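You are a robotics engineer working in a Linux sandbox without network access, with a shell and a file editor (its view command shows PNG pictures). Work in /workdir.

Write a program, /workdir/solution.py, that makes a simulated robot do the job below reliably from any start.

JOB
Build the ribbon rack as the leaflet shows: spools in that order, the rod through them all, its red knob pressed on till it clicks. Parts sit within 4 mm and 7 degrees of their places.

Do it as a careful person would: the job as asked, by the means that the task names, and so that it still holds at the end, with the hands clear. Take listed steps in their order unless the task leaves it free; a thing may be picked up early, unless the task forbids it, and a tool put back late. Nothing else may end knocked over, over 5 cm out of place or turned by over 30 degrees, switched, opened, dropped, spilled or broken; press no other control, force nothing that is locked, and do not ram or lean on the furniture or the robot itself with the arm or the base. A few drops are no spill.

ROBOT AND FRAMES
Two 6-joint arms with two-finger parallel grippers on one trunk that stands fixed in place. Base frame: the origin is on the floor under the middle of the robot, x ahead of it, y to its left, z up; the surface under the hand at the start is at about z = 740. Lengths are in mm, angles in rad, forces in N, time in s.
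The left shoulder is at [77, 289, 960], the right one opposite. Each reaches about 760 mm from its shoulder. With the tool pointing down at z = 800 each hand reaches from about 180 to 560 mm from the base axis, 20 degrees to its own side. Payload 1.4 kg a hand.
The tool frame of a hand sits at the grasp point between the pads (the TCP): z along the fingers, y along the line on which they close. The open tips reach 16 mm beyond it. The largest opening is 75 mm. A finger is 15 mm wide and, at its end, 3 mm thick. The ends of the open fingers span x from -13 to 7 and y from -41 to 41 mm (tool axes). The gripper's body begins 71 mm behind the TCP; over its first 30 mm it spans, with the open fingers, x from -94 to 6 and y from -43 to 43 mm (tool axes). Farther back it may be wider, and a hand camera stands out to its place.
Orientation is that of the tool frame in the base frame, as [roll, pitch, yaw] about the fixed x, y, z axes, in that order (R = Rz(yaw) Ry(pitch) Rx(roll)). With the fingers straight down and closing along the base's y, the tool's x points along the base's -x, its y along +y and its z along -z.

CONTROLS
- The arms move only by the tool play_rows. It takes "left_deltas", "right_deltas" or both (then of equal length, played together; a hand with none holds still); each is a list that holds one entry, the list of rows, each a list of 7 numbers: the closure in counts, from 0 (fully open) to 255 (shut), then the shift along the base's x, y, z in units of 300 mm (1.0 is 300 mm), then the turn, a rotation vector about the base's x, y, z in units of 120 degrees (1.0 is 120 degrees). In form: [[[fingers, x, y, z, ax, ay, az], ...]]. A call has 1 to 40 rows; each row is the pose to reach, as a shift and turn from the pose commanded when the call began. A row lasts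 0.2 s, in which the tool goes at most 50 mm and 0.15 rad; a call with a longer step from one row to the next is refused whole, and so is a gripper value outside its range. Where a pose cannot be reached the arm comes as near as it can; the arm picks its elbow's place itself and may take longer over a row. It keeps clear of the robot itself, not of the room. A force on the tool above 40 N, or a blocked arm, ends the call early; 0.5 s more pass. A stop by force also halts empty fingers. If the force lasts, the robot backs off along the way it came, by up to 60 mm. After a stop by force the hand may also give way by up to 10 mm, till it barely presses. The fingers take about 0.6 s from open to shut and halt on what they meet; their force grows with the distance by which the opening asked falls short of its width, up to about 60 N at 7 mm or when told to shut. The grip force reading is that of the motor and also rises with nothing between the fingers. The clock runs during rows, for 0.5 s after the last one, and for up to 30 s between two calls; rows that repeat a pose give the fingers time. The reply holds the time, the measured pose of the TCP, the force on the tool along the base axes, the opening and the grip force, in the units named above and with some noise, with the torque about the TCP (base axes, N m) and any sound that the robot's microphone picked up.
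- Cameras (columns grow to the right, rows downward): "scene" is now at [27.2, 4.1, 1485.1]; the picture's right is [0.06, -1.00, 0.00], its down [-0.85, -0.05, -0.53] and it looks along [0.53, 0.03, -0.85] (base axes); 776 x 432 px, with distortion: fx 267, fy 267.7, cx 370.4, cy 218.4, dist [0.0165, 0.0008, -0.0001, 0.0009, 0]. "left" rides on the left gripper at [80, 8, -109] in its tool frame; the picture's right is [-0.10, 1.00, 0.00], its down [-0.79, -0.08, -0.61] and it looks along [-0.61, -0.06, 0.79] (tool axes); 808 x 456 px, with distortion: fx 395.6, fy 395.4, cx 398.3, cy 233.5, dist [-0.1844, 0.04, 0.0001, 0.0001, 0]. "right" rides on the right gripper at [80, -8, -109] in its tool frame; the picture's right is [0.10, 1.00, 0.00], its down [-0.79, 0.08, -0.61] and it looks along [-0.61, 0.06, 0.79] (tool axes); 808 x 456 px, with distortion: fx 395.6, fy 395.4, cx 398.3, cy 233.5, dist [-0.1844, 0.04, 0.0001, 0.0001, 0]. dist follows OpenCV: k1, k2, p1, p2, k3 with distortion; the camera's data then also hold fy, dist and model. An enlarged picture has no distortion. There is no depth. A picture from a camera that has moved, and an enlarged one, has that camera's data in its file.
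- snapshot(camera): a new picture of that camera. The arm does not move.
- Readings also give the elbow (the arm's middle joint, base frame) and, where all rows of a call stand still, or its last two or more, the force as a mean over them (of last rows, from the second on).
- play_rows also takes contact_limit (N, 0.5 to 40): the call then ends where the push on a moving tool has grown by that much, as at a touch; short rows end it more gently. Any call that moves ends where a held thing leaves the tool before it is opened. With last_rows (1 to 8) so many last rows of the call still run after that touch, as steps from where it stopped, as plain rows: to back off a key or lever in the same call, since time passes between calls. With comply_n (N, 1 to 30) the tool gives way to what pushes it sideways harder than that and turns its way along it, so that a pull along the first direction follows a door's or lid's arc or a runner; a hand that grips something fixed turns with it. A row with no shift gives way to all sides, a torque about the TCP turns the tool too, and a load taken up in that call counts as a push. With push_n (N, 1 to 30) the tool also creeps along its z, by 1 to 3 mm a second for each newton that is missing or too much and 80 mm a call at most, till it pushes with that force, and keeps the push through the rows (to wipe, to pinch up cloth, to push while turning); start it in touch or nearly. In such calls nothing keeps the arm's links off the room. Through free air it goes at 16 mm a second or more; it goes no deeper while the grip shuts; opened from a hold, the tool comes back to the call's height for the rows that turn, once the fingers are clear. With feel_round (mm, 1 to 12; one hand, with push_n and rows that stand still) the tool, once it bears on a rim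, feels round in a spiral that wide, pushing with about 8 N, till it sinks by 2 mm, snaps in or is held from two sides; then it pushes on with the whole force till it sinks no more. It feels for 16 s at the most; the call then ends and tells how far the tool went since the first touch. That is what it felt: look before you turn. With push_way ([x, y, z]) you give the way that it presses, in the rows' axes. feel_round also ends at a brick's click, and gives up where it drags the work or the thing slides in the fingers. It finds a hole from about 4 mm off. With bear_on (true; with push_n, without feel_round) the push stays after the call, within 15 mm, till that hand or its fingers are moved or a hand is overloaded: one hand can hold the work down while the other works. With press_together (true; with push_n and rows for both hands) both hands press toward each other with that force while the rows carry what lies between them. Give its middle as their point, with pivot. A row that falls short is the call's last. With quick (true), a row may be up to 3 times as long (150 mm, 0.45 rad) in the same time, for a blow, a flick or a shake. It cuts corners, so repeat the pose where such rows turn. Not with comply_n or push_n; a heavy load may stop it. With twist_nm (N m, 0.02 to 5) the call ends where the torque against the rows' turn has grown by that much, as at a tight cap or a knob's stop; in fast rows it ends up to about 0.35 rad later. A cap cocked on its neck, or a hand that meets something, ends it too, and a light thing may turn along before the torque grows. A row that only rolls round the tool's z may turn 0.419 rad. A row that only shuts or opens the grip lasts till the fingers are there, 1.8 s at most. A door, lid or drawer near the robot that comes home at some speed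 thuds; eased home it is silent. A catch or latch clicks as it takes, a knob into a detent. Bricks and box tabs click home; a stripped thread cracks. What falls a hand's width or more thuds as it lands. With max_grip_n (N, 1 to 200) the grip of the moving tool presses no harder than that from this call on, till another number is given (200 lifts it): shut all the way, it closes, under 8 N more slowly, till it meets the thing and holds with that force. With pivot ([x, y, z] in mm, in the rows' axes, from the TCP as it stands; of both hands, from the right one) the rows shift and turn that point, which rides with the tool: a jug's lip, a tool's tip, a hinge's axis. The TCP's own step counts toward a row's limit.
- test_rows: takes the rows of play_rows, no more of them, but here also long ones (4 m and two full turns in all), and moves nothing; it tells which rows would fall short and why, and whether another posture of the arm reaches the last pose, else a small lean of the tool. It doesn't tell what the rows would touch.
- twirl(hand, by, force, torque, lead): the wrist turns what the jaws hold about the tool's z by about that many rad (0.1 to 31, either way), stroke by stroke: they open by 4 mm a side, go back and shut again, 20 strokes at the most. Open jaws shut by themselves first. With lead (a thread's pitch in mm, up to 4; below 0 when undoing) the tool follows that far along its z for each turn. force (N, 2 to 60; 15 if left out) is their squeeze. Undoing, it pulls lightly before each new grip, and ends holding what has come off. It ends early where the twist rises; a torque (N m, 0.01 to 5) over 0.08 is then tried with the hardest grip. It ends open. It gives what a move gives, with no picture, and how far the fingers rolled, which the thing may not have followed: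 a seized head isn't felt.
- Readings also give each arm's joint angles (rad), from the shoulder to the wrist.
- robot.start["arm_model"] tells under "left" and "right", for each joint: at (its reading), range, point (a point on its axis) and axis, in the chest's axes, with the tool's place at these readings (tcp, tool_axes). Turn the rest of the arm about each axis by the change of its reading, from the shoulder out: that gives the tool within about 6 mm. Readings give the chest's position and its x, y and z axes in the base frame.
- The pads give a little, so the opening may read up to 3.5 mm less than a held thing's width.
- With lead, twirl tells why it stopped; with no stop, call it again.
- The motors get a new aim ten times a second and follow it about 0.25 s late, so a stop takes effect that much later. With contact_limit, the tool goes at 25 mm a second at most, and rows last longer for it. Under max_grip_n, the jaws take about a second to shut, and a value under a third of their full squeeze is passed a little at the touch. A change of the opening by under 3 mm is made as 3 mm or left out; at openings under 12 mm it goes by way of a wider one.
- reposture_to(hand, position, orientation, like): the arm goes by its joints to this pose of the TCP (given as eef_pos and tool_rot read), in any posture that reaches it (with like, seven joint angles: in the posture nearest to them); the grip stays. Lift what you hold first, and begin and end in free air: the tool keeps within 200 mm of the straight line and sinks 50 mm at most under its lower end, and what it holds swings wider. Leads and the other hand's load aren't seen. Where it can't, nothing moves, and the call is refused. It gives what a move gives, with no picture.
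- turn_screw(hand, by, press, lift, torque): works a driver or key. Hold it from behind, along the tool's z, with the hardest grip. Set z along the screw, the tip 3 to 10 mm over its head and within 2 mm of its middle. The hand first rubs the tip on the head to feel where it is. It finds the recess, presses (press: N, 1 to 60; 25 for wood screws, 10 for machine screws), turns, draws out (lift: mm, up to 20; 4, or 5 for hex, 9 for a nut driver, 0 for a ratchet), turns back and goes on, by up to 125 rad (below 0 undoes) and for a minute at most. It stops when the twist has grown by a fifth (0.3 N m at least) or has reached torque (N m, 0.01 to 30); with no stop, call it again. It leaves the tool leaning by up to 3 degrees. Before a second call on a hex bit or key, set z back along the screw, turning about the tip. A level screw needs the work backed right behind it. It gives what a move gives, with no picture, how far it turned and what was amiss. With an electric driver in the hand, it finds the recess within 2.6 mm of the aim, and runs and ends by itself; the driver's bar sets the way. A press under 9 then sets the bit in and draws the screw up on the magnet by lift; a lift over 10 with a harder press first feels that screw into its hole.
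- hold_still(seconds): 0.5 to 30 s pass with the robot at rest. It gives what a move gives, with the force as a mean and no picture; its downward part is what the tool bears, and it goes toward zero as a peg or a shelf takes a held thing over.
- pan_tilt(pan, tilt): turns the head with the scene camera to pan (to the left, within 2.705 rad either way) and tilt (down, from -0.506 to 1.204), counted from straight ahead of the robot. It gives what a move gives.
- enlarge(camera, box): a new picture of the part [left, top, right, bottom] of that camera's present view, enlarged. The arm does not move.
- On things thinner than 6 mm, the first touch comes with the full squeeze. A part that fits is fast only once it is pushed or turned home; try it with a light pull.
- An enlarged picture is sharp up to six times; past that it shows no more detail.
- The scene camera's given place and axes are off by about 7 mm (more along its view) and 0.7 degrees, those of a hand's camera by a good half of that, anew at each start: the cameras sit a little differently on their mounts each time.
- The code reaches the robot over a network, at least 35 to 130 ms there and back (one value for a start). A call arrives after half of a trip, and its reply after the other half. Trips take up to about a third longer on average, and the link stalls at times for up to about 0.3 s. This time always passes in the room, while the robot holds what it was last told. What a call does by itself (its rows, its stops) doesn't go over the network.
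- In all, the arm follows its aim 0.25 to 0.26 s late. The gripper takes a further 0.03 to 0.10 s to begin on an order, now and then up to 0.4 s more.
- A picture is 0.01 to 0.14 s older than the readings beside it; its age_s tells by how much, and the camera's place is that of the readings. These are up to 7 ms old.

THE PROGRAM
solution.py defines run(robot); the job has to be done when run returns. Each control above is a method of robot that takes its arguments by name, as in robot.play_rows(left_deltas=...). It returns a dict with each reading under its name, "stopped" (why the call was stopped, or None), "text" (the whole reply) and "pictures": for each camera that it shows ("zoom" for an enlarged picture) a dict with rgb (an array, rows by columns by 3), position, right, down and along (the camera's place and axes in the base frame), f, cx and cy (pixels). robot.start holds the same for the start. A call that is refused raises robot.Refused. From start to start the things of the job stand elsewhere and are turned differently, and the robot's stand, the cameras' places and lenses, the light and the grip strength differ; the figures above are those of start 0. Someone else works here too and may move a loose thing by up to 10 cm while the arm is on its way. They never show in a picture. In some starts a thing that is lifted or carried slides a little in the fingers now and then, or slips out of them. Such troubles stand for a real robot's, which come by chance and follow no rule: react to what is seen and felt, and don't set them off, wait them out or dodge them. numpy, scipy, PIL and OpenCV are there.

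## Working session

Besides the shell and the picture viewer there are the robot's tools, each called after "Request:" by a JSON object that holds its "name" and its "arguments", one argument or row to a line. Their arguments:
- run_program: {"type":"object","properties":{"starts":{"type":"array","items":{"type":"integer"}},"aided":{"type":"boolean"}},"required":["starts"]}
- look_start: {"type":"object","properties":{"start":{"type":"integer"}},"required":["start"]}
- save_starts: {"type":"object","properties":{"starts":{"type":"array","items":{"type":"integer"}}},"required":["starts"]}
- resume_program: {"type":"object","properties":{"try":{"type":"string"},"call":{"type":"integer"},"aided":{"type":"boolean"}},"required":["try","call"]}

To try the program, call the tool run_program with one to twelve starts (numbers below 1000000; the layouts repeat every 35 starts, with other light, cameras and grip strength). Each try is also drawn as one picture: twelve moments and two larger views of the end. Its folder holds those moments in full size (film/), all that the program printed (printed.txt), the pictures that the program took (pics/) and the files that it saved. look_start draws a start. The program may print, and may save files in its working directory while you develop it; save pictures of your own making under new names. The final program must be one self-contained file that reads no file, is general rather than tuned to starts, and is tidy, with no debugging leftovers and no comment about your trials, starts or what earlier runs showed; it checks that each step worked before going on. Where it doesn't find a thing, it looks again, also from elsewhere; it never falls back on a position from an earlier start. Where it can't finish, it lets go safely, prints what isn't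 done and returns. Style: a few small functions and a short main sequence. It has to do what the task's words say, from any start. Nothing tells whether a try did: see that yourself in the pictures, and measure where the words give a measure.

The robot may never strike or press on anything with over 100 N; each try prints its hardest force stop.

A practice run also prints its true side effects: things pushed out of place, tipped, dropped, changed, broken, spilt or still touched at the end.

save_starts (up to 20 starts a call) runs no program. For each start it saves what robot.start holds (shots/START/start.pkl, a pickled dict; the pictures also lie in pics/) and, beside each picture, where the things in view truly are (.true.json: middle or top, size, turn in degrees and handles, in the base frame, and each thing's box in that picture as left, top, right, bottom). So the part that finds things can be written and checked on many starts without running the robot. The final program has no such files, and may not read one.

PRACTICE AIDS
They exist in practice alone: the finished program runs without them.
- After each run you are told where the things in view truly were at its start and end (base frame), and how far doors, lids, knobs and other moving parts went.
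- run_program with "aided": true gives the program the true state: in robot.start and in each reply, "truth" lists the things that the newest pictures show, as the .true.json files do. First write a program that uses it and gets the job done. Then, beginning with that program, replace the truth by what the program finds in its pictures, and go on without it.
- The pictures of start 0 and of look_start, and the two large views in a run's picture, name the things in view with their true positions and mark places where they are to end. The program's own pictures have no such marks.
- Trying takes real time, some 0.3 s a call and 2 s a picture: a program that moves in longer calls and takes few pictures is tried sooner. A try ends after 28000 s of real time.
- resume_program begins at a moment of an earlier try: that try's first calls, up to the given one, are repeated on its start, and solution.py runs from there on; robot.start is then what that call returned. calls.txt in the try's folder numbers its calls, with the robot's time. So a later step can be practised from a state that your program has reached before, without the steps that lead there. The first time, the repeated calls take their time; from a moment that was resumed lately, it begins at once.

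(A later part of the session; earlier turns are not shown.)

Request:
{"name": "run_program", "arguments": {
  "starts": [1,2,3,5,6,7],
  "aided": true
}}

```text
start 1: the program ran to its end; ended at 525 s after 476 calls; force stops 0; side effects: none; picture: runs/025_start1/film.png
truly, at the start (base frame, mm): ribbon rack base middle [441.0, 114.0, 759.0], turned -41.0 degrees; red ribbon spool middle [435.0, 385.0, 773.0], turned 5.0 degrees; yellow ribbon spool middle [297.0, 474.0, 773.0], turned 5.0 degrees; teal ribbon spool middle [427.0, 484.0, 773.0], turned 5.0 degrees; purple ribbon spool middle [305.0, 374.0, 773.0], turned 5.0 degrees; white rack end middle [461.0, -95.0, 781.0], turned -84.0 degrees; white rack end middle [467.0, -155.0, 781.0], turned -84.0 degrees; wooden ribbon rod middle [328.0, -164.0, 760.0], turned -81.0 degrees; red end knob middle [424.0, -220.0, 754.0], turned -84.0 degrees; ribbon rod tray middle [397.0, -157.0, 748.0], turned -84.0 degrees; ribbon spool tray middle [366.0, 429.0, 749.0], turned -85.0 degrees; roller handle middle [590.0, -111.0, 765.0], turned -90.0 degrees; iron type holder middle [590.0, 390.0, 750.0], turned -90.0 degrees
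truly, at the end (base frame, mm): ribbon rack base middle [423.0, 112.0, 759.0], turned -70.0 degrees; red ribbon spool middle [408.0, 151.0, 788.0], turned -160.0 degrees; yellow ribbon spool middle [418.0, 125.0, 788.0], turned 20.0 degrees; teal ribbon spool middle [428.0, 99.0, 788.0], turned 20.0 degrees; purple ribbon spool middle [438.0, 73.0, 788.0], turned 20.0 degrees; white rack end middle [444.0, 57.0, 781.0], turned -70.0 degrees; white rack end middle [403.0, 168.0, 781.0], turned -70.0 degrees; wooden ribbon rod middle [423.0, 114.0, 787.0], turned 20.0 degrees; red end knob middle [449.0, 42.0, 787.0], turned -160.0 degrees; ribbon spool tray middle [366.0, 429.0, 749.0], turned -85.0 degrees; iron type holder middle [590.0, 390.0, 750.0], turned -90.0 degrees; ribbon rod tray middle [397.0, -157.0, 748.0], turned -84.0 degrees
[475] VERDICT good [1.1 0.6 0.6 1.1 1.5 1.1 0.9 0.6]

start 2: the program ran to its end; ended at 685 s after 631 calls; force stops 0; side effects: none; picture: runs/025_start2/film.png
truly, at the start (base frame, mm): ribbon rack base middle [554.0, -60.0, 759.0], turned -158.0 degrees; red ribbon spool middle [568.0, 232.0, 773.0], turned 4.0 degrees; yellow ribbon spool middle [432.0, 323.0, 773.0], turned 4.0 degrees; teal ribbon spool middle [561.0, 332.0, 773.0], turned 4.0 degrees; purple ribbon spool middle [438.0, 223.0, 773.0], turned 4.0 degrees; white rack end middle [598.0, -234.0, 781.0], turned -95.0 degrees; white rack end middle [593.0, -294.0, 781.0], turned -95.0 degrees; wooden ribbon rod middle [454.0, -276.0, 760.0], turned -92.0 degrees; red end knob middle [538.0, -349.0, 754.0], turned -95.0 degrees; ribbon spool tray middle [500.0, 277.0, 749.0], turned -86.0 degrees; ribbon rod tray middle [524.0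, -282.0, 748.0], turned -95.0 degrees
truly, at the end (base frame, mm): ribbon rack base middle [428.0, -20.0, 759.0], turned -81.0 degrees; red ribbon spool middle [422.0, 21.0, 787.0], turned 9.0 degrees; yellow ribbon spool middle [426.0, -7.0, 787.0], turned -171.0 degrees; teal ribbon spool middle [430.0, -34.0, 788.0], turned -171.0 degrees; purple ribbon spool middle [435.0, -62.0, 787.0], turned 9.0 degrees; white rack end middle [437.0, -78.0, 781.0], turned -81.0 degrees; white rack end middle [419.0, 38.0, 781.0], turned -81.0 degrees; wooden ribbon rod middle [427.0, -17.0, 787.0], turned -171.0 degrees; red end knob middle [439.0, -92.0, 787.0], turned -171.0 degrees; ribbon spool tray middle [499.0, 277.0, 749.0], turned -86.0 degrees; ribbon rod tray middle [523.0, -282.0, 748.0], turned -95.0 degrees
[43] Trouble: the base is not where it was expected.
[120] Trouble: the end did not go into its slot.
[417] Trouble: the purple spool did not go into its pocket.
[545] Trouble: the knob is not where it was expected.
[630] VERDICT good [1.2 1.1 0.5 0.6 2.4 2.  0.4 0.4]

start 3: the program ran to its end; ended at 568 s after 502 calls; force stops 0; side effects: rr rod is still touched; rr knob is still touched; picture: runs/025_start3/film.png
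truly, at the start (base frame, mm): ribbon rack base middle [401.0, 58.0, 759.0], turned 110.0 degrees; red ribbon spool middle [410.0, 273.0, 773.0], turned -2.0 degrees; yellow ribbon spool middle [284.0, 378.0, 773.0], turned -2.0 degrees; teal ribbon spool middle [414.0, 373.0, 773.0], turned -2.0 degrees; purple ribbon spool middle [280.0, 278.0, 773.0], turned -2.0 degrees; white rack end middle [428.0, -212.0, 781.0], turned -86.0 degrees; white rack end middle [433.0, -271.0, 781.0], turned -86.0 degrees; wooden ribbon rod middle [293.0, -277.0, 760.0], turned -82.0 degrees; red end knob middle [388.0, -335.0, 754.0], turned -86.0 degrees; ribbon spool tray middle [347.0, 326.0, 749.0], turned -92.0 degrees; ribbon rod tray middle [363.0, -272.0, 748.0], turned -86.0 degrees; iron type holder middle [590.0, 290.0, 750.0], turned -90.0 degrees
truly, at the end (base frame, mm): ribbon rack base middle [423.0, -21.0, 759.0], turned -83.0 degrees; red ribbon spool middle [418.0, 21.0, 787.0], turned 7.0 degrees; yellow ribbon spool middle [421.0, -6.0, 788.0], turned 7.0 degrees; teal ribbon spool middle [425.0, -35.0, 787.0], turned 7.0 degrees; purple ribbon spool middle [428.0, -62.0, 788.0], turned -78.0 degrees; white rack end middle [430.0, -78.0, 781.0], turned -83.0 degrees; white rack end middle [415.0, 39.0, 781.0], turned -83.0 degrees; wooden ribbon rod middle [422.0, -12.0, 787.0], turned 9.0 degrees; red end knob middle [433.0, -92.0, 786.0], turned 179.0 degrees; ribbon rod tray middle [363.0, -272.0, 748.0], turned -86.0 degrees; roller handle middle [590.0, -211.0, 765.0], turned -90.0 degrees; ribbon spool tray middle [347.0, 326.0, 749.0], turned -92.0 degrees; iron type holder middle [590.0, 290.0, 750.0], turned -90.0 degrees; ribbon rack leaflet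 middle [804.0, 11.0, 873.0], turned -93.0 degrees
[424] Trouble: the knob is not where it was expected.
[499] Trouble: row 1 steps farther than a row can; nothing moved.
[499] Trouble: row 1 steps farther than a row can; nothing moved.
[499] Not done: knob, last look.
[499] VERDICT BAD [0.5 1.1 0.6 1.2 8.1 3.7 1.6 1.7]

start 5: the program ran to its end; ended at 614 s after 542 calls; force stops 0; side effects: none; picture: runs/025_start5/film.png
truly, at the start (base frame, mm): ribbon rack base middle [558.0, 28.0, 759.0], turned 60.0 degrees; red ribbon spool middle [586.0, 231.0, 773.0], turned 4.0 degrees; yellow ribbon spool middle [450.0, 321.0, 773.0], turned 4.0 degrees; teal ribbon spool middle [579.0, 331.0, 773.0], turned 4.0 degrees; purple ribbon spool middle [457.0, 222.0, 773.0], turned 4.0 degrees; white rack end middle [587.0, -192.0, 781.0], turned -98.0 degrees; white rack end middle [579.0, -252.0, 781.0], turned -98.0 degrees; wooden ribbon rod middle [441.0, -228.0, 760.0], turned -94.0 degrees; red end knob middle [522.0, -305.0, 754.0], turned -98.0 degrees; ribbon spool tray middle [518.0, 276.0, 749.0], turned -86.0 degrees; ribbon rod tray middle [510.0, -238.0, 748.0], turned -98.0 degrees
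truly, at the end (base frame, mm): ribbon rack base middle [486.0, 25.0, 759.0], turned -80.0 degrees; red ribbon spool middle [478.0, 66.0, 787.0], turned 10.0 degrees; yellow ribbon spool middle [483.0, 38.0, 788.0], turned -170.0 degrees; teal ribbon spool middle [488.0, 10.0, 788.0], turned 10.0 degrees; purple ribbon spool middle [493.0, -17.0, 788.0], turned 10.0 degrees; white rack end middle [496.0, -33.0, 781.0], turned -80.0 degrees; white rack end middle [475.0, 83.0, 781.0], turned -80.0 degrees; wooden ribbon rod middle [484.0, 29.0, 787.0], turned 10.0 degrees; red end knob middle [498.0, -46.0, 788.0], turned -170.0 degrees; ribbon spool tray middle [518.0, 276.0, 749.0], turned -86.0 degrees; ribbon rod tray middle [510.0, -238.0, 748.0], turned -98.0 degrees
[174] Trouble: the end did not go into its slot.
[521] Trouble: the rod and the base are not both to be seen.
[541] VERDICT good [1.1 1.2 1.3 0.7 3.7 2.5 0.3 0.8]

start 6: the program ran to its end; ended at 633 s after 528 calls; force stops 0; side effects: none; picture: runs/025_start6/film.png
truly, at the start (base frame, mm): ribbon rack base middle [477.0, 141.0, 759.0], turned 160.0 degrees; red ribbon spool middle [484.0, 338.0, 773.0], turned -4.0 degrees; yellow ribbon spool middle [361.0, 446.0, 773.0], turned -4.0 degrees; teal ribbon spool middle [490.0, 438.0, 773.0], turned -4.0 degrees; purple ribbon spool middle [354.0, 346.0, 773.0], turned -4.0 degrees; white rack end middle [473.0, -112.0, 781.0], turned -77.0 degrees; white rack end middle [487.0, -170.0, 781.0], turned -77.0 degrees; wooden ribbon rod middle [349.0, -197.0, 760.0], turned -74.0 degrees; red end knob middle [452.0, -240.0, 754.0], turned -77.0 degrees; ribbon rod tray middle [417.0, -181.0, 748.0], turned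 -77.0 degrees; ribbon spool tray middle [422.0, 392.0, 749.0], turned -94.0 degrees; roller handle middle [640.0, -161.0, 765.0], turned -90.0 degrees; iron type holder middle [640.0, 340.0, 750.0], turned -90.0 degrees
truly, at the end (base frame, mm): ribbon rack base middle [414.0, 83.0, 759.0], turned -70.0 degrees; red ribbon spool middle [399.0, 123.0, 788.0], turned -160.0 degrees; yellow ribbon spool middle [409.0, 96.0, 788.0], turned -160.0 degrees; teal ribbon spool middle [419.0, 70.0, 788.0], turned 20.0 degrees; purple ribbon spool middle [428.0, 44.0, 788.0], turned -160.0 degrees; white rack end middle [434.0, 28.0, 781.0], turned -70.0 degrees; white rack end middle [393.0, 139.0, 781.0], turned -70.0 degrees; wooden ribbon rod middle [413.0, 85.0, 787.0], turned 20.0 degrees; red end knob middle [439.0, 14.0, 787.0], turned -160.0 degrees; ribbon spool tray middle [423.0, 392.0, 749.0], turned -94.0 degrees; ribbon rod tray middle [417.0, -181.0, 748.0], turned -77.0 degrees
[403] Trouble: the rod and the base are not both to be seen.
[527] VERDICT good [0.7 0.6 0.6 1.1 1.6 1.5 0.5 1. ]

start 7: the program ran to its end; ended at 591 s after 480 calls; force stops 0; side effects: none; picture: runs/025_start7/film.png
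truly, at the start (base frame, mm): ribbon rack base middle [489.0, 58.0, 759.0], turned 65.0 degrees; red ribbon spool middle [463.0, 252.0, 773.0], turned 0.0 degrees; yellow ribbon spool middle [333.0, 351.0, 773.0], turned 0.0 degrees; teal ribbon spool middle [463.0, 352.0, 773.0], turned 0.0 degrees; purple ribbon spool middle [333.0, 251.0, 773.0], turned 0.0 degrees; white rack end middle [492.0, -227.0, 781.0], turned -95.0 degrees; white rack end middle [487.0, -287.0, 781.0], turned -95.0 degrees; wooden ribbon rod middle [348.0, -269.0, 760.0], turned -92.0 degrees; red end knob middle [432.0, -342.0, 754.0], turned -95.0 degrees; ribbon spool tray middle [398.0, 302.0, 749.0], turned -90.0 degrees; ribbon rod tray middle [418.0, -276.0, 748.0], turned -95.0 degrees; iron type holder middle [640.0, 290.0, 750.0], turned -90.0 degrees
truly, at the end (base frame, mm): ribbon rack base middle [423.0, -10.0, 759.0], turned -79.0 degrees; red ribbon spool middle [415.0, 32.0, 788.0], turned 13.0 degrees; yellow ribbon spool middle [420.0, 4.0, 788.0], turned -178.0 degrees; teal ribbon spool middle [425.0, -24.0, 787.0], turned 11.0 degrees; purple ribbon spool middle [430.0, -51.0, 787.0], turned 11.0 degrees; white rack end middle [433.0, -68.0, 781.0], turned -80.0 degrees; white rack end middle [412.0, 48.0, 781.0], turned -79.0 degrees; wooden ribbon rod middle [422.0, -7.0, 787.0], turned 10.0 degrees; red end knob middle [436.0, -81.0, 787.0], turned -170.0 degrees; ribbon spool tray middle [398.0, 302.0, 749.0], turned -90.0 degrees; ribbon rod tray middle [418.0, -276.0, 748.0], turned -95.0 degrees
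[479] VERDICT good [0.6 0.6 0.9 1.3 2.4 2.6 1.3 0.3]
```

```bash
cd /workdir && wc -l src/*.py dev/*.py && cat src/a_geometry.py src/e_hand.py
```

```text
    92 src/a_geometry.py
   158 src/b_shapes.py
   145 src/c_pictures.py
   129 src/d_belief.py
   152 src/e_hand.py
   136 src/f_cell.py
   116 src/g_handling.py
   287 src/h_steps.py
    39 src/z_main.py
    37 dev/an6.py
    32 dev/an6b.py
    26 dev/an6c.py
    50 dev/base0.py
    16 dev/dbg.py
    16 dev/dbg2.py
    16 dev/e1.py
    21 dev/e2.py
    36 dev/e3.py
    30 dev/e4.py
    26 dev/e5.py
    30 dev/e6.py
    19 dev/e7.py
     5 dev/fake.py
    92 dev/hooks.py
    41 dev/kin.py
    44 dev/meas.py
    70 dev/shapes0.py
    11 dev/showmask.py
     4 dev/sub.py
   180 dev/vis.py
  2056 total
"""Builds the ribbon rack: the ends into the base, the spools in the leaflet's order, the rod, the knob.

Each part is known as an edge model. A look lays that model on a picture, which corrects both the
part's pose and the error of the arm that carries the camera. Lengths are in mm. Poses are 4 x 4
matrices; a motion is a shift followed by a rotation vector; a spread is in mm and degrees.
The rack's own frame has x from the rod's head to the knob, and the label on the side of -y.
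"""
import copy

import cv2
import numpy as np
from scipy.spatial import ConvexHull
from scipy.spatial.transform import Rotation

inv, norm = np.linalg.inv, np.linalg.norm
X, Y, Z = np.eye(3)

TABLE, TRAY, RIM = 740., 746., 758.       # heights of the table, a tray's floor and its rim
CLEAR = 895.                              # height at which a hand and its load pass over everything
FEET, AXIS = 2., 46.                      # height of the base's feet, and of the rod's axis above them
SLOT, PITCH = 59., 28.25                  # half the distance of the ends; distance of the spools
ROD, HEAD = 141., 17.                     # lengths of the rod's shaft and head
TIP = ROD - SLOT - 4                      # where the rod's tip is when its head lies against the rack
PAD = np.array([-1.5, 0, 9])              # the middle of the pads in the tool frame


class Trouble(Exception):
    """A step went wrong and may be tried again."""


# ---------------------------------------------------------------- poses

def twist(motion):
    motion = np.asarray(motion, float)
    T = np.tile(np.eye(4), motion.shape[:-1] + (1, 1))
    T[..., :3, :3], T[..., :3, 3] = Rotation.from_rotvec(motion[..., 3:]).as_matrix(), motion[..., :3]
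    return T


def shift(x=0., y=0., z=0.):
    return twist([x, y, z, 0, 0, 0])


def turn(axis, degrees):
    return twist(np.multiply.outer(np.radians(degrees), np.r_[0, 0, 0, axis]))


def gap(goal, T):
    """The motion, along the parent's axes and about T's origin, that takes T to the goal."""
    R = goal[..., :3, :3] @ np.swapaxes(T[..., :3, :3], -1, -2)
    return np.concatenate([goal[..., :3, 3] - T[..., :3, 3], Rotation.from_matrix(R).as_rotvec()], axis=-1)


def nudge(T, motion):
    """The inverse of gap."""
    return twist(motion + np.r_[T[:3, 3], 0, 0, 0]) @ shift(*-T[:3, 3]) @ T


def adjoint(T):
    """Carries small motions from the frame T to its parent."""
    R = T[:3, :3]
    return np.block([[R, np.cross(T[:3, 3], R.T).T], [0 * R, R]])


def apply(T, points):
    """The points as seen from the parent of a pose, or of each of many poses."""
    return np.asarray(points, float) @ np.swapaxes(T[..., :3, :3], -1, -2) + (T[:, None] if T.ndim > 2 else T)[..., :3, 3]


def unit(v):
    return v / np.maximum(norm(v, axis=-1, keepdims=True), 1e-9)


def angle(a, b):
    return np.degrees(np.arccos(np.clip(unit(a) @ unit(b), -1, 1)))


def heading(v):
    return np.degrees(np.arctan2(v[1], v[0]))


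def grip(point, yaw, tilt):
    """The tool's pose with the pads at a point: fingers down, leaning toward the camera's side by tilt."""
    return shift(*point) @ turn(Z, yaw) @ turn(Y, 180 - tilt) @ shift(*-PAD)


def camera_pose(picture):
    T = shift(*picture['position'])
    T[:3, :3] = Rotation.from_matrix(np.transpose([picture[k] for k in ('right', 'down', 'along')])).as_matrix()
    return T


# ---------------------------------------------------------------- the arms

class Arm:
    """The kinematics of one arm, for many postures at once."""
    WEIGHTS = np.array([1, 1, 1, 200, 200, 200])

    def __init__(self, start, side):
        model = start['arm_model'][side]
        self.used = np.flatnonzero(norm(model['axis'], axis=1) > .5)
        self.zero, self.axes = np.array(model['at'])[self.used], unit(np.array(model['axis'])[self.used])
        self.low, self.high = np.array(model['range'])[self.used].T
        self.points = np.array(model['point'])[self.used] + start['chest position']
        self.tool = shift(*np.add(model['tcp'], start['chest position']))
        self.tool[:3, :3] = Rotation.from_matrix(np.transpose(model['tool_axes'])).as_matrix()

    def place(self, joints):
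        """The tool's poses, and how the joints move them."""
        T, axes, points = np.tile(np.eye(4), (len(joints), 1, 1)), [], []
        for axis, point, change in zip(self.axes, self.points, (joints - self.zero).T):
            axes.append(T[:, :3, :3] @ axis)
            points.append(apply(T, [point])[:, 0])
            T = T @ (shift(*point) @ turn(axis, np.degrees(change)) @ shift(*-point))
        T = T @ self.tool
        return T, np.concatenate([np.cross(axes, T[:, :3, 3] - points), axes], axis=2).transpose(1, 2, 0)

    def solve(self, poses, offsets=0., seed=None):
        """The joints that bring the tool nearest to the poses, and how far it stays off."""
        joints = np.tile(np.array([0, .5, 1.3, .8, 1.57, 0]) if seed is None else seed, (len(poses), 1))
        for _ in range(30):
            T, J = self.place(joints)
            error, J = self.WEIGHTS * gap(poses, T), self.WEIGHTS[:, None] * J
            step = np.linalg.solve(J.swapaxes(1, 2) @ J + 20 * np.eye(6), J.swapaxes(1, 2) @ error[..., None])[..., 0]
            if abs(step).max() < 2e-5:
                break
            step /= np.maximum(1, abs(step).max(axis=1, keepdims=True) / .4)
            joints = np.clip(joints + step, self.low + offsets, self.high + offsets)
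        return joints, norm(error, axis=1)


class Hand:
    """An arm with its gripper and camera. All its poses are true ones, as far as the belief knows."""
    parent = None

    def __init__(self, robot, belief, side):
        self.robot, self.belief, self.side = robot, belief, side
        self.arm, self.lens = Arm(robot.start, side), Lens(robot, side)
        self.offsets, self.closure, self.load = np.zeros(6), 0., None
        belief.join(self)
        belief.doubt(self, np.diag(np.radians([.8, 1.5, 2, 3, 3, 3]) ** 2))
        self.read(robot.start)
        self.aim = self.reading
        self.mount = inv(self.reading) @ camera_pose(robot.start['pictures'][side])

    def read(self, reply):
        self.reading = shift(*reply[self.side + '_eef_pos'])
        self.reading[:3, :3] = Rotation.from_euler('xyz', reply[self.side + '_tool_rot']).as_matrix()
        seed = np.array(reply[self.side + '_joint angles'])[self.arm.used]
        self.joints = self.arm.solve(self.reading[None], seed=seed)[0][0]
        self.opening, self.force = reply[self.side + '_gripper_width'], np.array(reply[self.side + '_wrist_force'])
        self.adjust(0.)

    def adjust(self, change):
        self.offsets = self.offsets + change
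        (self.pose,), (self.J,) = self.arm.place((self.joints + self.offsets)[None])

    def leverage(self):
        return adjoint(shift(*self.pose[:3, 3])) @ self.J

    @property
    def eye(self):
        return self.pose @ self.mount

    def calibrate(self):
        """Finds how the camera sits on its mount from where it sees the open fingers."""
        fingers = gripper_shape(self.opening)
        fingers.solids = []
        view = View(self.lens.picture(self.mount, fingers.points, 10), self.mount, faint=.08)
        lever = adjoint(shift(*self.mount[:3, 3]))
        score, T = view.match(fingers, [np.eye(4)], lever @ covariance((5, 5, 5, .5, .5, .5)) @ lever.T, 14)[0][:2]
        if score < .65:
            return False
        self.mount = inv(T) @ self.mount
        return True

    def strain(self, poses):
        """How hard the poses are to reach: about 1 near a joint's limit, without bound beyond it."""
        joints, miss = self.arm.solve(poses, self.offsets)
        room = np.minimum(joints - self.offsets - self.arm.low, self.arm.high + self.offsets - joints)
        room[:, 2] -= .15
        return np.where(miss < .5, 3 * np.exp(-room / .1).sum(axis=1), np.inf)

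    def readings(self, goals, speed):
        """What the motors have to read, row by row, on straight lines through the goals."""
        poses, here = [], self.pose
        for goal in goals:
            way = gap(goal, here)
            n = int(max(norm(way[:3]) / speed, norm(way[3:]) / .1)) + 1
            poses += [nudge(here, way * k / n) for k in range(1, n + 1)]
            here = goal
        return list(self.arm.place(self.arm.solve(np.array(poses), self.offsets)[0] - self.offsets)[0])

    def rows(self, readings):
        units = np.repeat([300, np.radians(120)], 3)
        return [[[self.closure, *map(float, gap(reading, self.aim) / units)] for reading in readings]]

    def arrive(self, reply, reading, free):
        """Takes in a call's reply. The arm's lag in free air is made up for in the next call."""
        before = self.joints
        self.read(reply)
        self.belief.doubt(self, min(norm(self.joints - before) + .02, 1) * np.diag(np.radians([.15, .2, .3, .3, .3, .3]) ** 2))
        halted = reply['stopped'] or 'out of reach' in reply['text']
        self.aim = self.reading if halted else nudge(reading, .6 * free * gap(self.reading, reading))

    def play(self, readings, **options):
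        reply = self.robot.play_rows(**{self.side + '_deltas': self.rows(readings)}, **options)
        self.arrive(reply, readings[-1], not options)
        return reply

    def move(self, *goals, speed=30):
        readings = self.readings(goals, speed)
        readings.append(readings[-1])
        for part in np.array_split(readings, len(readings) // 30 + 1):
            reply = self.play(part)
            if self.load and self.opening < 4:
                raise Trouble(f'the {self.load.name} left the {self.side} hand')
            if reply['stopped'] or norm(gap(self.reading, part[-1])[:3]) > 15:
                raise Trouble(f'the {self.side} arm did not get through')

    def travel(self, goal, height=CLEAR):
        """Goes up, across at a clear height, and down."""
        ends = np.array([shift(z=max(0, height - T[2, 3])) @ T for T in (self.pose, goal)])
        if norm(gap(*ends)[3:]) > 1:
            half = self.arm.place(self.arm.solve(ends, self.offsets)[0].mean(axis=0, keepdims=True))[0][0]
            half[:3, 3] = ends[:, :3, 3].mean(axis=0)
            ends = [ends[0], half, ends[1]]
        self.move(*ends, goal)

    def press(self, goal, force):
        """Goes slowly toward a pose, till it meets a force."""
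        readings = self.readings([goal], 3)
        return self.play(readings + readings[-1:], contact_limit=force)

    def ease(self):
        """Stops pressing on whatever the tool touches."""
        self.play([self.reading] * 2, contact_limit=40)

    def jaws(self, opening):
        self.closure = float(np.clip(255 * (1 - opening / 75), 0, 255))
        self.robot.play_rows(**{self.side + '_deltas': self.rows([self.aim])})
        self.read(self.robot.hold_still(seconds=.5))
```

```bash
cd /workdir && cat src/g_handling.py src/h_steps.py src/z_main.py
```

```text
# ---------------------------------------------------------------- picking and placing

SLIDE = (1.5, .3, 1.5, .7, 3, .7)         # how far a load may have slid in the fingers, in tool axes


def effort(cell, hand, poses, opening, but=None):
    """How hard the tool's poses are to reach and how near they come to things; without bound if they fail."""
    shape = gripper_shape(opening)
    points = np.vstack([shape.corners, shape.points[::6], box(range(-95, 8, 17), range(-56, 57, 16), (-60,)), (88, 0, -120)])
    radii = np.where(points[:, 0] > 50, 13, 0)
    cost = np.full(len(poses), np.inf)
    some = np.flatnonzero(poses[:, 2, 2] < -.5)
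    if len(some):
        world = apply(poses[some], points)
        room = (world[..., 2] - radii)[:, points[:, 2] < -20].min(axis=1) - RIM
        for other, T in [(part.shape, part.pose) for part in cell.known(but) if part.parent is not hand] + cell.holders:
            room = np.minimum(room, (other.distance(apply(inv(T), world)) - radii).min(axis=1))
        cost[some] = np.where(room > 1, 5 / room, np.inf) + hand.strain(poses[some]) + hand.strain(shift(z=60) @ poses[some])
    return cost


def choose(cell, hand, part, grips, opening, place=None, turns=None):
    """The easiest of the grips, for the pick and the place: its effort, the part's turn, and the grip."""
    turns = part.turns if turns is None else turns
    cost = effort(cell, hand, np.concatenate(part.pose @ turns[:, None] @ grips), opening, part).reshape(len(turns), -1)
    cost += np.linspace(0, 1, len(grips))
    if place is not None:
        cost += effort(cell, hand, place @ grips, opening, part)
    picks = part.pose @ turns[:, None] @ grips
    cost += 20 * abs(picks[..., 2, 1] - (0 if place is None else (place @ grips)[:, 2, 1]))
    i, k = np.unravel_index(cost.argmin(), cost.shape)
    return cost[i, k], turns[i], grips[k]


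def confirm(cell, camera, part, reach=12):
    if not cell.look(camera, part, reach):
        raise Trouble(f'the {part.name} is not where it was expected')


def fetch(cell, hand, part, choice, width, opening):
    """Goes to the part in stages, with a look at each, and grips it."""
    cost, symmetry, hold = choice
    if cost == np.inf:
        raise Trouble(f'the {part.name} is out of reach')
    part.local = part.local @ symmetry
    hand.jaws(opening)
    goal = part.pose @ hold
    hand.travel(shift(*90 * unit(Z - goal[:3, 2])) @ goal)
    part.doubt((6, 6, 0, 0, 0, 3))
    confirm(cell, hand, part, 25)
    hand.move(shift(z=35) @ part.pose @ hold)
    confirm(cell, hand, part)
    hand.move(part.pose @ hold, speed=10)
    for _ in range(3):
        confirm(cell, hand, part)
        if norm(gap(part.pose @ hold, hand.pose)[:3]) < 1.2:
            break
        hand.move(part.pose @ hold, speed=10)
    hand.jaws(0)
    if not width - 4.5 < hand.opening < width + 2:
        hand.jaws(opening)
        raise Trouble(f'the grip on the {part.name} missed')
    part.put(hand, inv(hand.pose) @ part.pose, (1, 1, 1, 2, 2, 2), PAD)
    hand.load = part


def release(hand, opening, parent=None):
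    part, pose = hand.load, hand.load.pose
    hand.load = None
    hand.jaws(opening)
    part.put(parent, pose if parent is None else inv(parent.pose) @ pose, (1, 1, 1, 2, 2, 2))


def carrying(hand, pose):
    """The tool's pose that brings its load to a pose."""
    return pose @ inv(hand.load.local)


def steer(cell, hand, place, within):
    """Moves the load toward a place in the rack's frame, again and again till it rests near enough."""
    for _ in range(5):
        hand.move(carrying(hand, cell.base.pose @ place), speed=10)
        if (abs(offset(cell, hand.load, place)[:3]) < within).all():
            return


def regard(cell, part, cameras):
    """Looks at the base and a part with each camera; one at least has to show both."""
    if not any([all([cell.look(camera, cell.base), cell.look(camera, part)]) for camera in cameras]):
        raise Trouble(f'the {part.name} and the base are not both to be seen')


def line_up(cell, hand, place, cameras, within):
    """Brings the load to a place in the rack's frame, looking at both till they agree."""
    for _ in range(4):
        steer(cell, hand, place, np.multiply(within, .8))
        regard(cell, hand.load, cameras)
        error = offset(cell, hand.load, place)
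        if (abs(error[:3]) < within).all() and norm(error[3:]) < .02:
            return


def offset(cell, part, place):
    """How far a part is from its place in the rack, in the rack's axes."""
    return gap(inv(cell.base.pose) @ part.pose, place)


def watch(cell, hand, point, yaws, tilts, distance, aside=0):
    """Takes a hand to where its camera has a free view of the point."""
    poses = np.array([grip(point, yaw, tilt) @ shift(0, aside, -distance) for yaw in yaws for tilt in tilts])
    cost = effort(cell, hand, poses, 75) + np.linspace(0, 1, len(poses))
    if cost.min() < np.inf:
        hand.travel(poses[cost.argmin()])
    return cost.min() < np.inf


# ---------------------------------------------------------------- the steps

BASE_GRIPS = np.array([grip((0, 0, 25.5), yaw, tilt) for tilt in (0, 10, 20, -15, 30) for yaw in (0, 180)])
END_GRIPS = np.array([grip((0, 0, 9), 90, tilt) for tilt in (15, 25, 35, 5, 45)])
SPOOL_GRIPS = np.array([turn(X, lean) @ grip((0, 0, 1), 0, tilt) for lean in (0, 8, -8) for tilt in (15, 5, 25)])
SHAFT_GRIPS = np.array([grip((-58, 0, 0), yaw, tilt) for tilt in (30, 15, 0) for yaw in (180,)])
HEAD_GRIP = grip((-ROD - 11.5, 0, 0), 0, 42)
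KNOB_GRIP = grip((12.3, 0, 0), 0, -42)


def get_ready(cell):
    cell.park(*cell.hands)
    for hand in cell.hands:
        if not hand.calibrate():
            raise Trouble(f'the {hand.side} camera does not show the fingers')
    cell.head.aim(0., 1.)
    cell.read_leaflet()


def label_votes(cell, camera):
    """Positive if the camera sees the label on the base's side of -y, or none on the other."""
    eye = apply(inv(cell.base.pose), camera.eye[:3, 3])
    side = np.sign(eye[1])
    facing = (abs(eye[1]) - 44) / norm(eye)
    if facing < .2:
        return 0.
    middle, flanks = (apply(cell.base.pose, box(xs, (44 * side,), (7, 9, 11))) for xs in (range(-26, 27, 2), (-50, -45, -40, 40, 45, 50)))
    view = cell.view(camera, flanks, 10)
    redness = [np.median(view.colours(points)[:, 0]) + 1. for points in (middle, flanks)]
    return facing * side * np.clip(redness[0] / redness[1] - .72, -.2, .2)


def study_base(cell):
    """Looks at the base from several sides, which shows each arm's error and the label's side."""
    votes = label_votes(cell, cell.head)
    for hand, side in ((cell.right, 1), (cell.left, -1)):
        for yaw, tilt, aside in ((40, 25, 0), (65, 15, 70), (10, 30, -70)):
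            if watch(cell, hand, cell.base.centre, side * (yaw + np.array([0, 15, -15])), tilt + np.arange(0, 25, 8), 170, side * aside):
                confirm(cell, hand, cell.base, 45)
                votes += label_votes(cell, hand)
        cell.park(hand)
    if abs(votes) < .05:
        raise Trouble('the label is not to be made out')
    if votes < 0:
        cell.base.local = cell.base.local @ turn(Z, 180)


def end_place(side):
    return shift(side * SLOT, 0, AXIS)


def spool_place(k):
    return shift((k - 1.5) * PITCH, 0, AXIS)


def work_place(cell):
    """A free spot between the trays, label toward the robot, where both hands reach all of the rack."""
    view, colours = cell.overview()
    bare = cv2.morphologyEx(colours['table'] | colours['wood'], cv2.MORPH_CLOSE, np.ones((3, 3)))
    front = np.mean([spool.centre[0] for spool in cell.spools]) - 75
    spots = np.array([shift(x, y, TABLE + FEET) @ turn(Z, yaw) for x in np.arange(max(front, 380), max(front, 380) + 50, 20)
                      for y in range(-100, 170, 8) for yaw in (-90, -80, -70)])
    free = np.zeros(len(spots))
    for margin in range(12, 50, 4):
        footprint = box(np.linspace(-85 - margin, 85 + margin, 25), np.linspace(-44 - margin / 2, 44 + margin / 2, 9), (0,))
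        u, v = np.clip(view.project(apply(spots, footprint)).astype(int), 0, view.size - 1).T
        free += bare[v, u].all(axis=0)
    spots, free = spots[free > 0], free[free > 0]
    if not len(spots):
        raise Trouble('there is no room for the rack')
    cost = 6 / free + .02 * abs(heading(spots[:, :2, 0].T) + 90)
    for hand, poses in ((cell.right, end_place(-1) @ END_GRIPS), (cell.left, spool_place(3) @ SPOOL_GRIPS[:3]),
                        (cell.left, shift(-70, 0, AXIS) @ HEAD_GRIP[None]), (cell.right, shift(65, 0, AXIS) @ KNOB_GRIP[None])):
        poses = np.concatenate(spots[:, None] @ poses)
        cost += (hand.strain(poses) + hand.strain(shift(z=70) @ poses)).reshape(len(spots), -1).min(axis=1)
    if cost.min() == np.inf:
        raise Trouble('the free room is out of reach')
    return spots[cost.argmin()]


def set_base(cell):
    base, place = cell.base, work_place(cell)
    for _ in range(4):
        error = gap(place, base.pose)
        if norm(error[:2]) < 10 and abs(error[5]) < .07:
            return
        options = [(choose(cell, hand, base, BASE_GRIPS, 75, goal, np.eye(4)[None]), hand, goal, extra)
                   for hand in cell.hands for goal, extra in
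                   ((place, 0), (shift(20) @ place @ turn(Z, 50), 8), (shift(20) @ place @ turn(Z, -50), 8))]
        choice, hand, goal, _ = min(options, key=lambda option: option[0][0] + option[3])
        fetch(cell, hand, base, choice, 57.5, 75)
        hand.move(shift(z=35) @ hand.pose, speed=12)
        hand.travel(carrying(hand, shift(z=35) @ goal), hand.pose[2, 3])
        base.doubt(SLIDE, PAD)
        confirm(cell, hand, base)
        hand.move(carrying(hand, shift(z=6) @ goal), speed=12)
        hand.press(carrying(hand, shift(z=-2) @ goal), 10)
        release(hand, 75)
        base.put(None, goal, (3, 3, .3, .1, .1, 2))
        hand.move(shift(z=60) @ hand.pose)
        confirm(cell, hand, base)
        cell.park(hand)
        confirm(cell, cell.head, base)
    raise Trouble('the base does not stay where it is put')


def fit_end(cell, side):
    hand, other, place = cell.right, cell.left, end_place(side)
    cell.park(other)
    end = hand.load or max((end for end in cell.ends if end.parent is None), key=lambda end: end.centre[1])
    if not hand.load:
        fetch(cell, hand, end, choose(cell, hand, end, END_GRIPS, 36, cell.base.pose @ place), 8, 36)
        cell.holders.append((end.shape, end.pose))
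        hand.move(shift(z=25) @ hand.pose, speed=8)
    hand.travel(carrying(hand, cell.base.pose @ shift(z=40) @ place))
    yaw = heading(cell.base.pose[:2, 0])
    second = watch(cell, other, apply(cell.base.pose, place[:3, 3]), yaw + np.array([20, 35, 5]), (42, 35), 260)
    cameras = [other, hand] if second else [hand]
    end.doubt(SLIDE, PAD)
    regard(cell, end, cameras)
    line_up(cell, hand, shift(z=16) @ place, cameras, (.5, .8, 1.5))
    hand.press(carrying(hand, cell.base.pose @ shift(z=-10) @ place), 32)
    end.doubt(SLIDE, PAD)
    regard(cell, end, cameras)
    if offset(cell, end, place)[2] > 1.5:
        raise Trouble('the end did not go into its slot')
    hand.ease()
    release(hand, 30, cell.base)
    hand.move(shift(z=45) @ hand.pose, speed=12)
    confirm(cell, other, end)


def fit_spool(cell, k):
    hand, other, spool, place = cell.left, cell.right, cell.spools[k], spool_place(k)
    if k == 0:
        cell.park(hand)
    second = watch(cell, other, apply(cell.base.pose, (0, 0, AXIS)), (45, 30, 60), (42, 35), 290)
    cameras = [other, hand] if second else [hand, cell.head]
    if not hand.load:
        fetch(cell, hand, spool, choose(cell, hand, spool, SPOOL_GRIPS, 70, cell.base.pose @ place), 53, 75)
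        hand.move(shift(z=20) @ hand.pose, speed=10)
    hand.travel(carrying(hand, cell.base.pose @ shift(z=75) @ place))
    spool.doubt(SLIDE, PAD)
    regard(cell, spool, cameras)
    inward = shift((2.5, 1, 1, -1.8)[k])
    line_up(cell, hand, shift(z=60) @ inward @ place, cameras, (1, 2, 2))
    hand.move(carrying(hand, cell.base.pose @ shift(z=35) @ inward @ place), speed=8)
    line_up(cell, hand, shift((.6, 0, 0, -.6)[k], 0, 22) @ place, cameras, (.7, 1.5, 2))
    hand.press(carrying(hand, cell.base.pose @ shift(z=-1) @ place), 10)
    if offset(cell, spool, place)[2] > 3:
        raise Trouble(f'the {spool.name} did not go into its pocket')
    release(hand, 68, cell.base)
    spool.put(cell.base, place, (.5, .5, .5, 1, 1, 1))
    hand.move(shift(z=70) @ hand.pose, speed=12)
    regard(cell, spool, cameras)
    offset(cell, spool, place)


def take_rod(cell):
    """The right hand brings the rod, and the left hand takes it by the head."""
    rod, left, right = cell.rod, cell.left, cell.right
    cell.park(left)
    meeting = shift(340, -50, 900) @ turn(Z, -90)
    if not right.load:
        fetch(cell, right, rod, choose(cell, right, rod, SHAFT_GRIPS, 36, meeting), 10, 36)
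        cell.holders.append((rod.shape, rod.pose))
        right.move(shift(z=20) @ right.pose, speed=10)
    right.travel(carrying(right, meeting))
    rod.doubt(SLIDE, PAD)
    cell.look(cell.head, rod)
    confirm(cell, right, rod)
    fetch(cell, left, rod, (0, np.eye(4), HEAD_GRIP), 22, 45)
    right.load = None
    right.jaws(45)
    right.move(right.pose @ shift(z=-50))


def rod_place(tip):
    return shift(tip, 0, AXIS)


def fit_rod(cell):
    rod, hand, other = cell.rod, cell.left, cell.right
    if not hand.load:
        take_rod(cell)
    cell.park(other)
    hand.travel(carrying(hand, cell.base.pose @ shift(z=30) @ rod_place(-85)))
    second = watch(cell, other, apply(cell.base.pose, (-70, 0, AXIS)), (15, 30, 0, 45), (42, 35), 260)
    cameras = [hand, other if second else cell.head]
    rod.doubt(SLIDE, PAD)
    regard(cell, rod, cameras)
    line_up(cell, hand, rod_place(-68), cameras, (2, .6, .6))
    try:
        for tip in (-45, -5, 45, 65, TIP + 1):
            hand.press(carrying(hand, cell.base.pose @ rod_place(tip)), 10)
            cell.base.doubt((3, 3, 0, 0, 0, 2))
            regard(cell, rod, cameras)
            if offset(cell, rod, rod_place(tip))[0] < -8:
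                raise Trouble('the rod does not go through')
    except Trouble:
        if hand.opening > 4:
            hand.move(carrying(hand, cell.base.pose @ rod_place(-90)), speed=6)
        raise
    release(hand, 45, cell.base)
    rod.put(cell.base, rod_place(TIP), (1.5, .3, .3, .2, .2, .2))
    hand.move(hand.pose @ shift(z=-50), speed=12)
    regard(cell, rod, cameras)
    offset(cell, rod, rod_place(TIP))


def move_both(cell, readings):
    reply = cell.robot.play_rows(**{hand.side + '_deltas': hand.rows([reading] * 3) for hand, reading in zip(cell.hands, readings)})
    for hand, reading in zip(cell.hands, readings):
        hand.arrive(reply, reading, False)
    return reply


def squeeze(cell):
    """Presses the hands together along the rod, giving way to the sides, and tells whether it clicked."""
    along, heard = cell.base.pose[:3, 0], ''
    for _ in range(24):
        sideways = [hand.force - along * (hand.force @ along) for hand in cell.hands]
        reply = move_both(cell, [shift(*2 * sign * along + np.clip(.15 * force, -1.5, 1.5)) @ hand.aim
                                 for hand, sign, force in zip(cell.hands, (1, -1), sideways)])
        heard += str(reply.get('heard'))
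        log('squeeze', cell.left.force, cell.right.force, _d(gap(cell.right.pose @ inv(KNOB_GRIP), cell.left.pose @ inv(HEAD_GRIP))), cell.left.pose[:3,3], cell.right.pose[:3,3])
        if 'snap' in heard or 'click' in heard or reply['stopped'] or (cell.right.force - cell.left.force) @ along > 62:
            break
    for _ in range(2):
        heard += str(move_both(cell, [hand.reading for hand in cell.hands]).get('heard'))
        log('ease', cell.left.force, cell.right.force, cell.left.pose[:3,3], cell.right.pose[:3,3])
    return 'snap' in heard or 'click' in heard


def take_hold(cell, hand, part, hold):
    """Grips the rod's head or the knob where it sits on the rack."""
    hand.jaws(45)
    hand.travel(part.pose @ hold @ shift(z=-50))
    for back in (15, 0, 0):
        regard(cell, part, [hand])
        hand.move(part.pose @ hold @ shift(z=-back), speed=10)
    hand.jaws(0)
    if not 17 < hand.opening < 24:
        raise Trouble(f'the grip on the {part.name} missed')


def fit_knob(cell):
    knob, hand, other = cell.knob, cell.right, cell.left
    if knob.parent is None:
        fetch(cell, hand, knob, choose(cell, hand, knob, KNOB_GRIP[None], 45), 22, 45)
        hand.move(shift(z=20) @ hand.pose, speed=10)
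    take_hold(cell, other, cell.rod, HEAD_GRIP)
    if hand.load:
        hand.travel(carrying(hand, cell.base.pose @ shift(z=25) @ rod_place(100)))
        knob.doubt(SLIDE, PAD)
        cell.base.doubt((2, 2, 0, 0, 0, 1))
        regard(cell, knob, [cell.head, hand])
        line_up(cell, hand, rod_place(TIP + 4), [cell.head, hand], (2, .7, .7))
        hand.press(carrying(hand, cell.base.pose @ rod_place(TIP - 8)), 8)
        if offset(cell, knob, rod_place(TIP))[0] > -3:
            hand.move(carrying(hand, cell.base.pose @ rod_place(100)), speed=6)
            raise Trouble('the knob does not go on the rod')
    else:
        take_hold(cell, hand, knob, KNOB_GRIP)
    clicked = squeeze(cell)
    hand.load = None
    knob.put(cell.base, rod_place(TIP - 12), (2, .3, .3, .5, .5, .5))
    cell.base.doubt((3, 3, 0, 0, 0, 2))
    for each in cell.hands:
        each.jaws(45)
    for each in cell.hands:
        each.move(each.pose @ shift(z=-50), speed=12)
    if not clicked:
        raise Trouble('the knob did not click')


def inspect(cell):
    """Looks the finished rack over, with the hands out of the way."""
    cell.park(*cell.hands)
    places = [end_place(np.sign(end.local[0, 3])) for end in cell.ends] + [spool_place(k) for k in range(4)]
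    for part, place in zip(cell.ends + cell.spools + [cell.rod, cell.knob], places + [rod_place(TIP), rod_place(TIP - 12)]):
        part.doubt((1.5, 1, 1, 1, 1, 1))
        regard(cell, part, [cell.head])
        if norm(offset(cell, part, place)[:3]) > 4:
            raise Trouble(f'the {part.name} is not in its place')


# ---------------------------------------------------------------- the job

TRIES = 3


def recover(cell):
    """Gets the hands clear and finds everything anew."""
    for hand in cell.hands:
        hand.ease()
        if hand.load and hand.opening < 4:
            release(hand, 40)
        elif not hand.load and hand.closure > 250:
            hand.jaws(hand.opening + 20)
    for hand in sorted(cell.hands, key=lambda hand: -hand.pose[2, 3]):
        cell.park(hand)
    cell.survey()


def attempt(cell, step, *arguments):
    for k in range(TRIES):
        try:
            if k:
                recover(cell)
            step(cell, *arguments)
            return True
        except (Trouble, cell.robot.Refused) as trouble:
            print(f'Trouble: {trouble}.')
    return False


def run(robot):
    cell = Cell(robot)
    steps = [('read the leaflet', get_ready), ('find the parts', Cell.survey), ('find the label', study_base),
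             ('set the base', set_base), ('first end', fit_end, 1), ('second end', fit_end, -1),
             *[(f'spool {k + 1}', fit_spool, k) for k in range(4)], ('rod', fit_rod), ('knob', fit_knob), ('last look', inspect)]
    for k, (_, *step) in enumerate(steps):
        if not attempt(cell, *step):
            print('Not done: ' + ', '.join(name for name, *_ in steps[k:]) + '.')
            return
```

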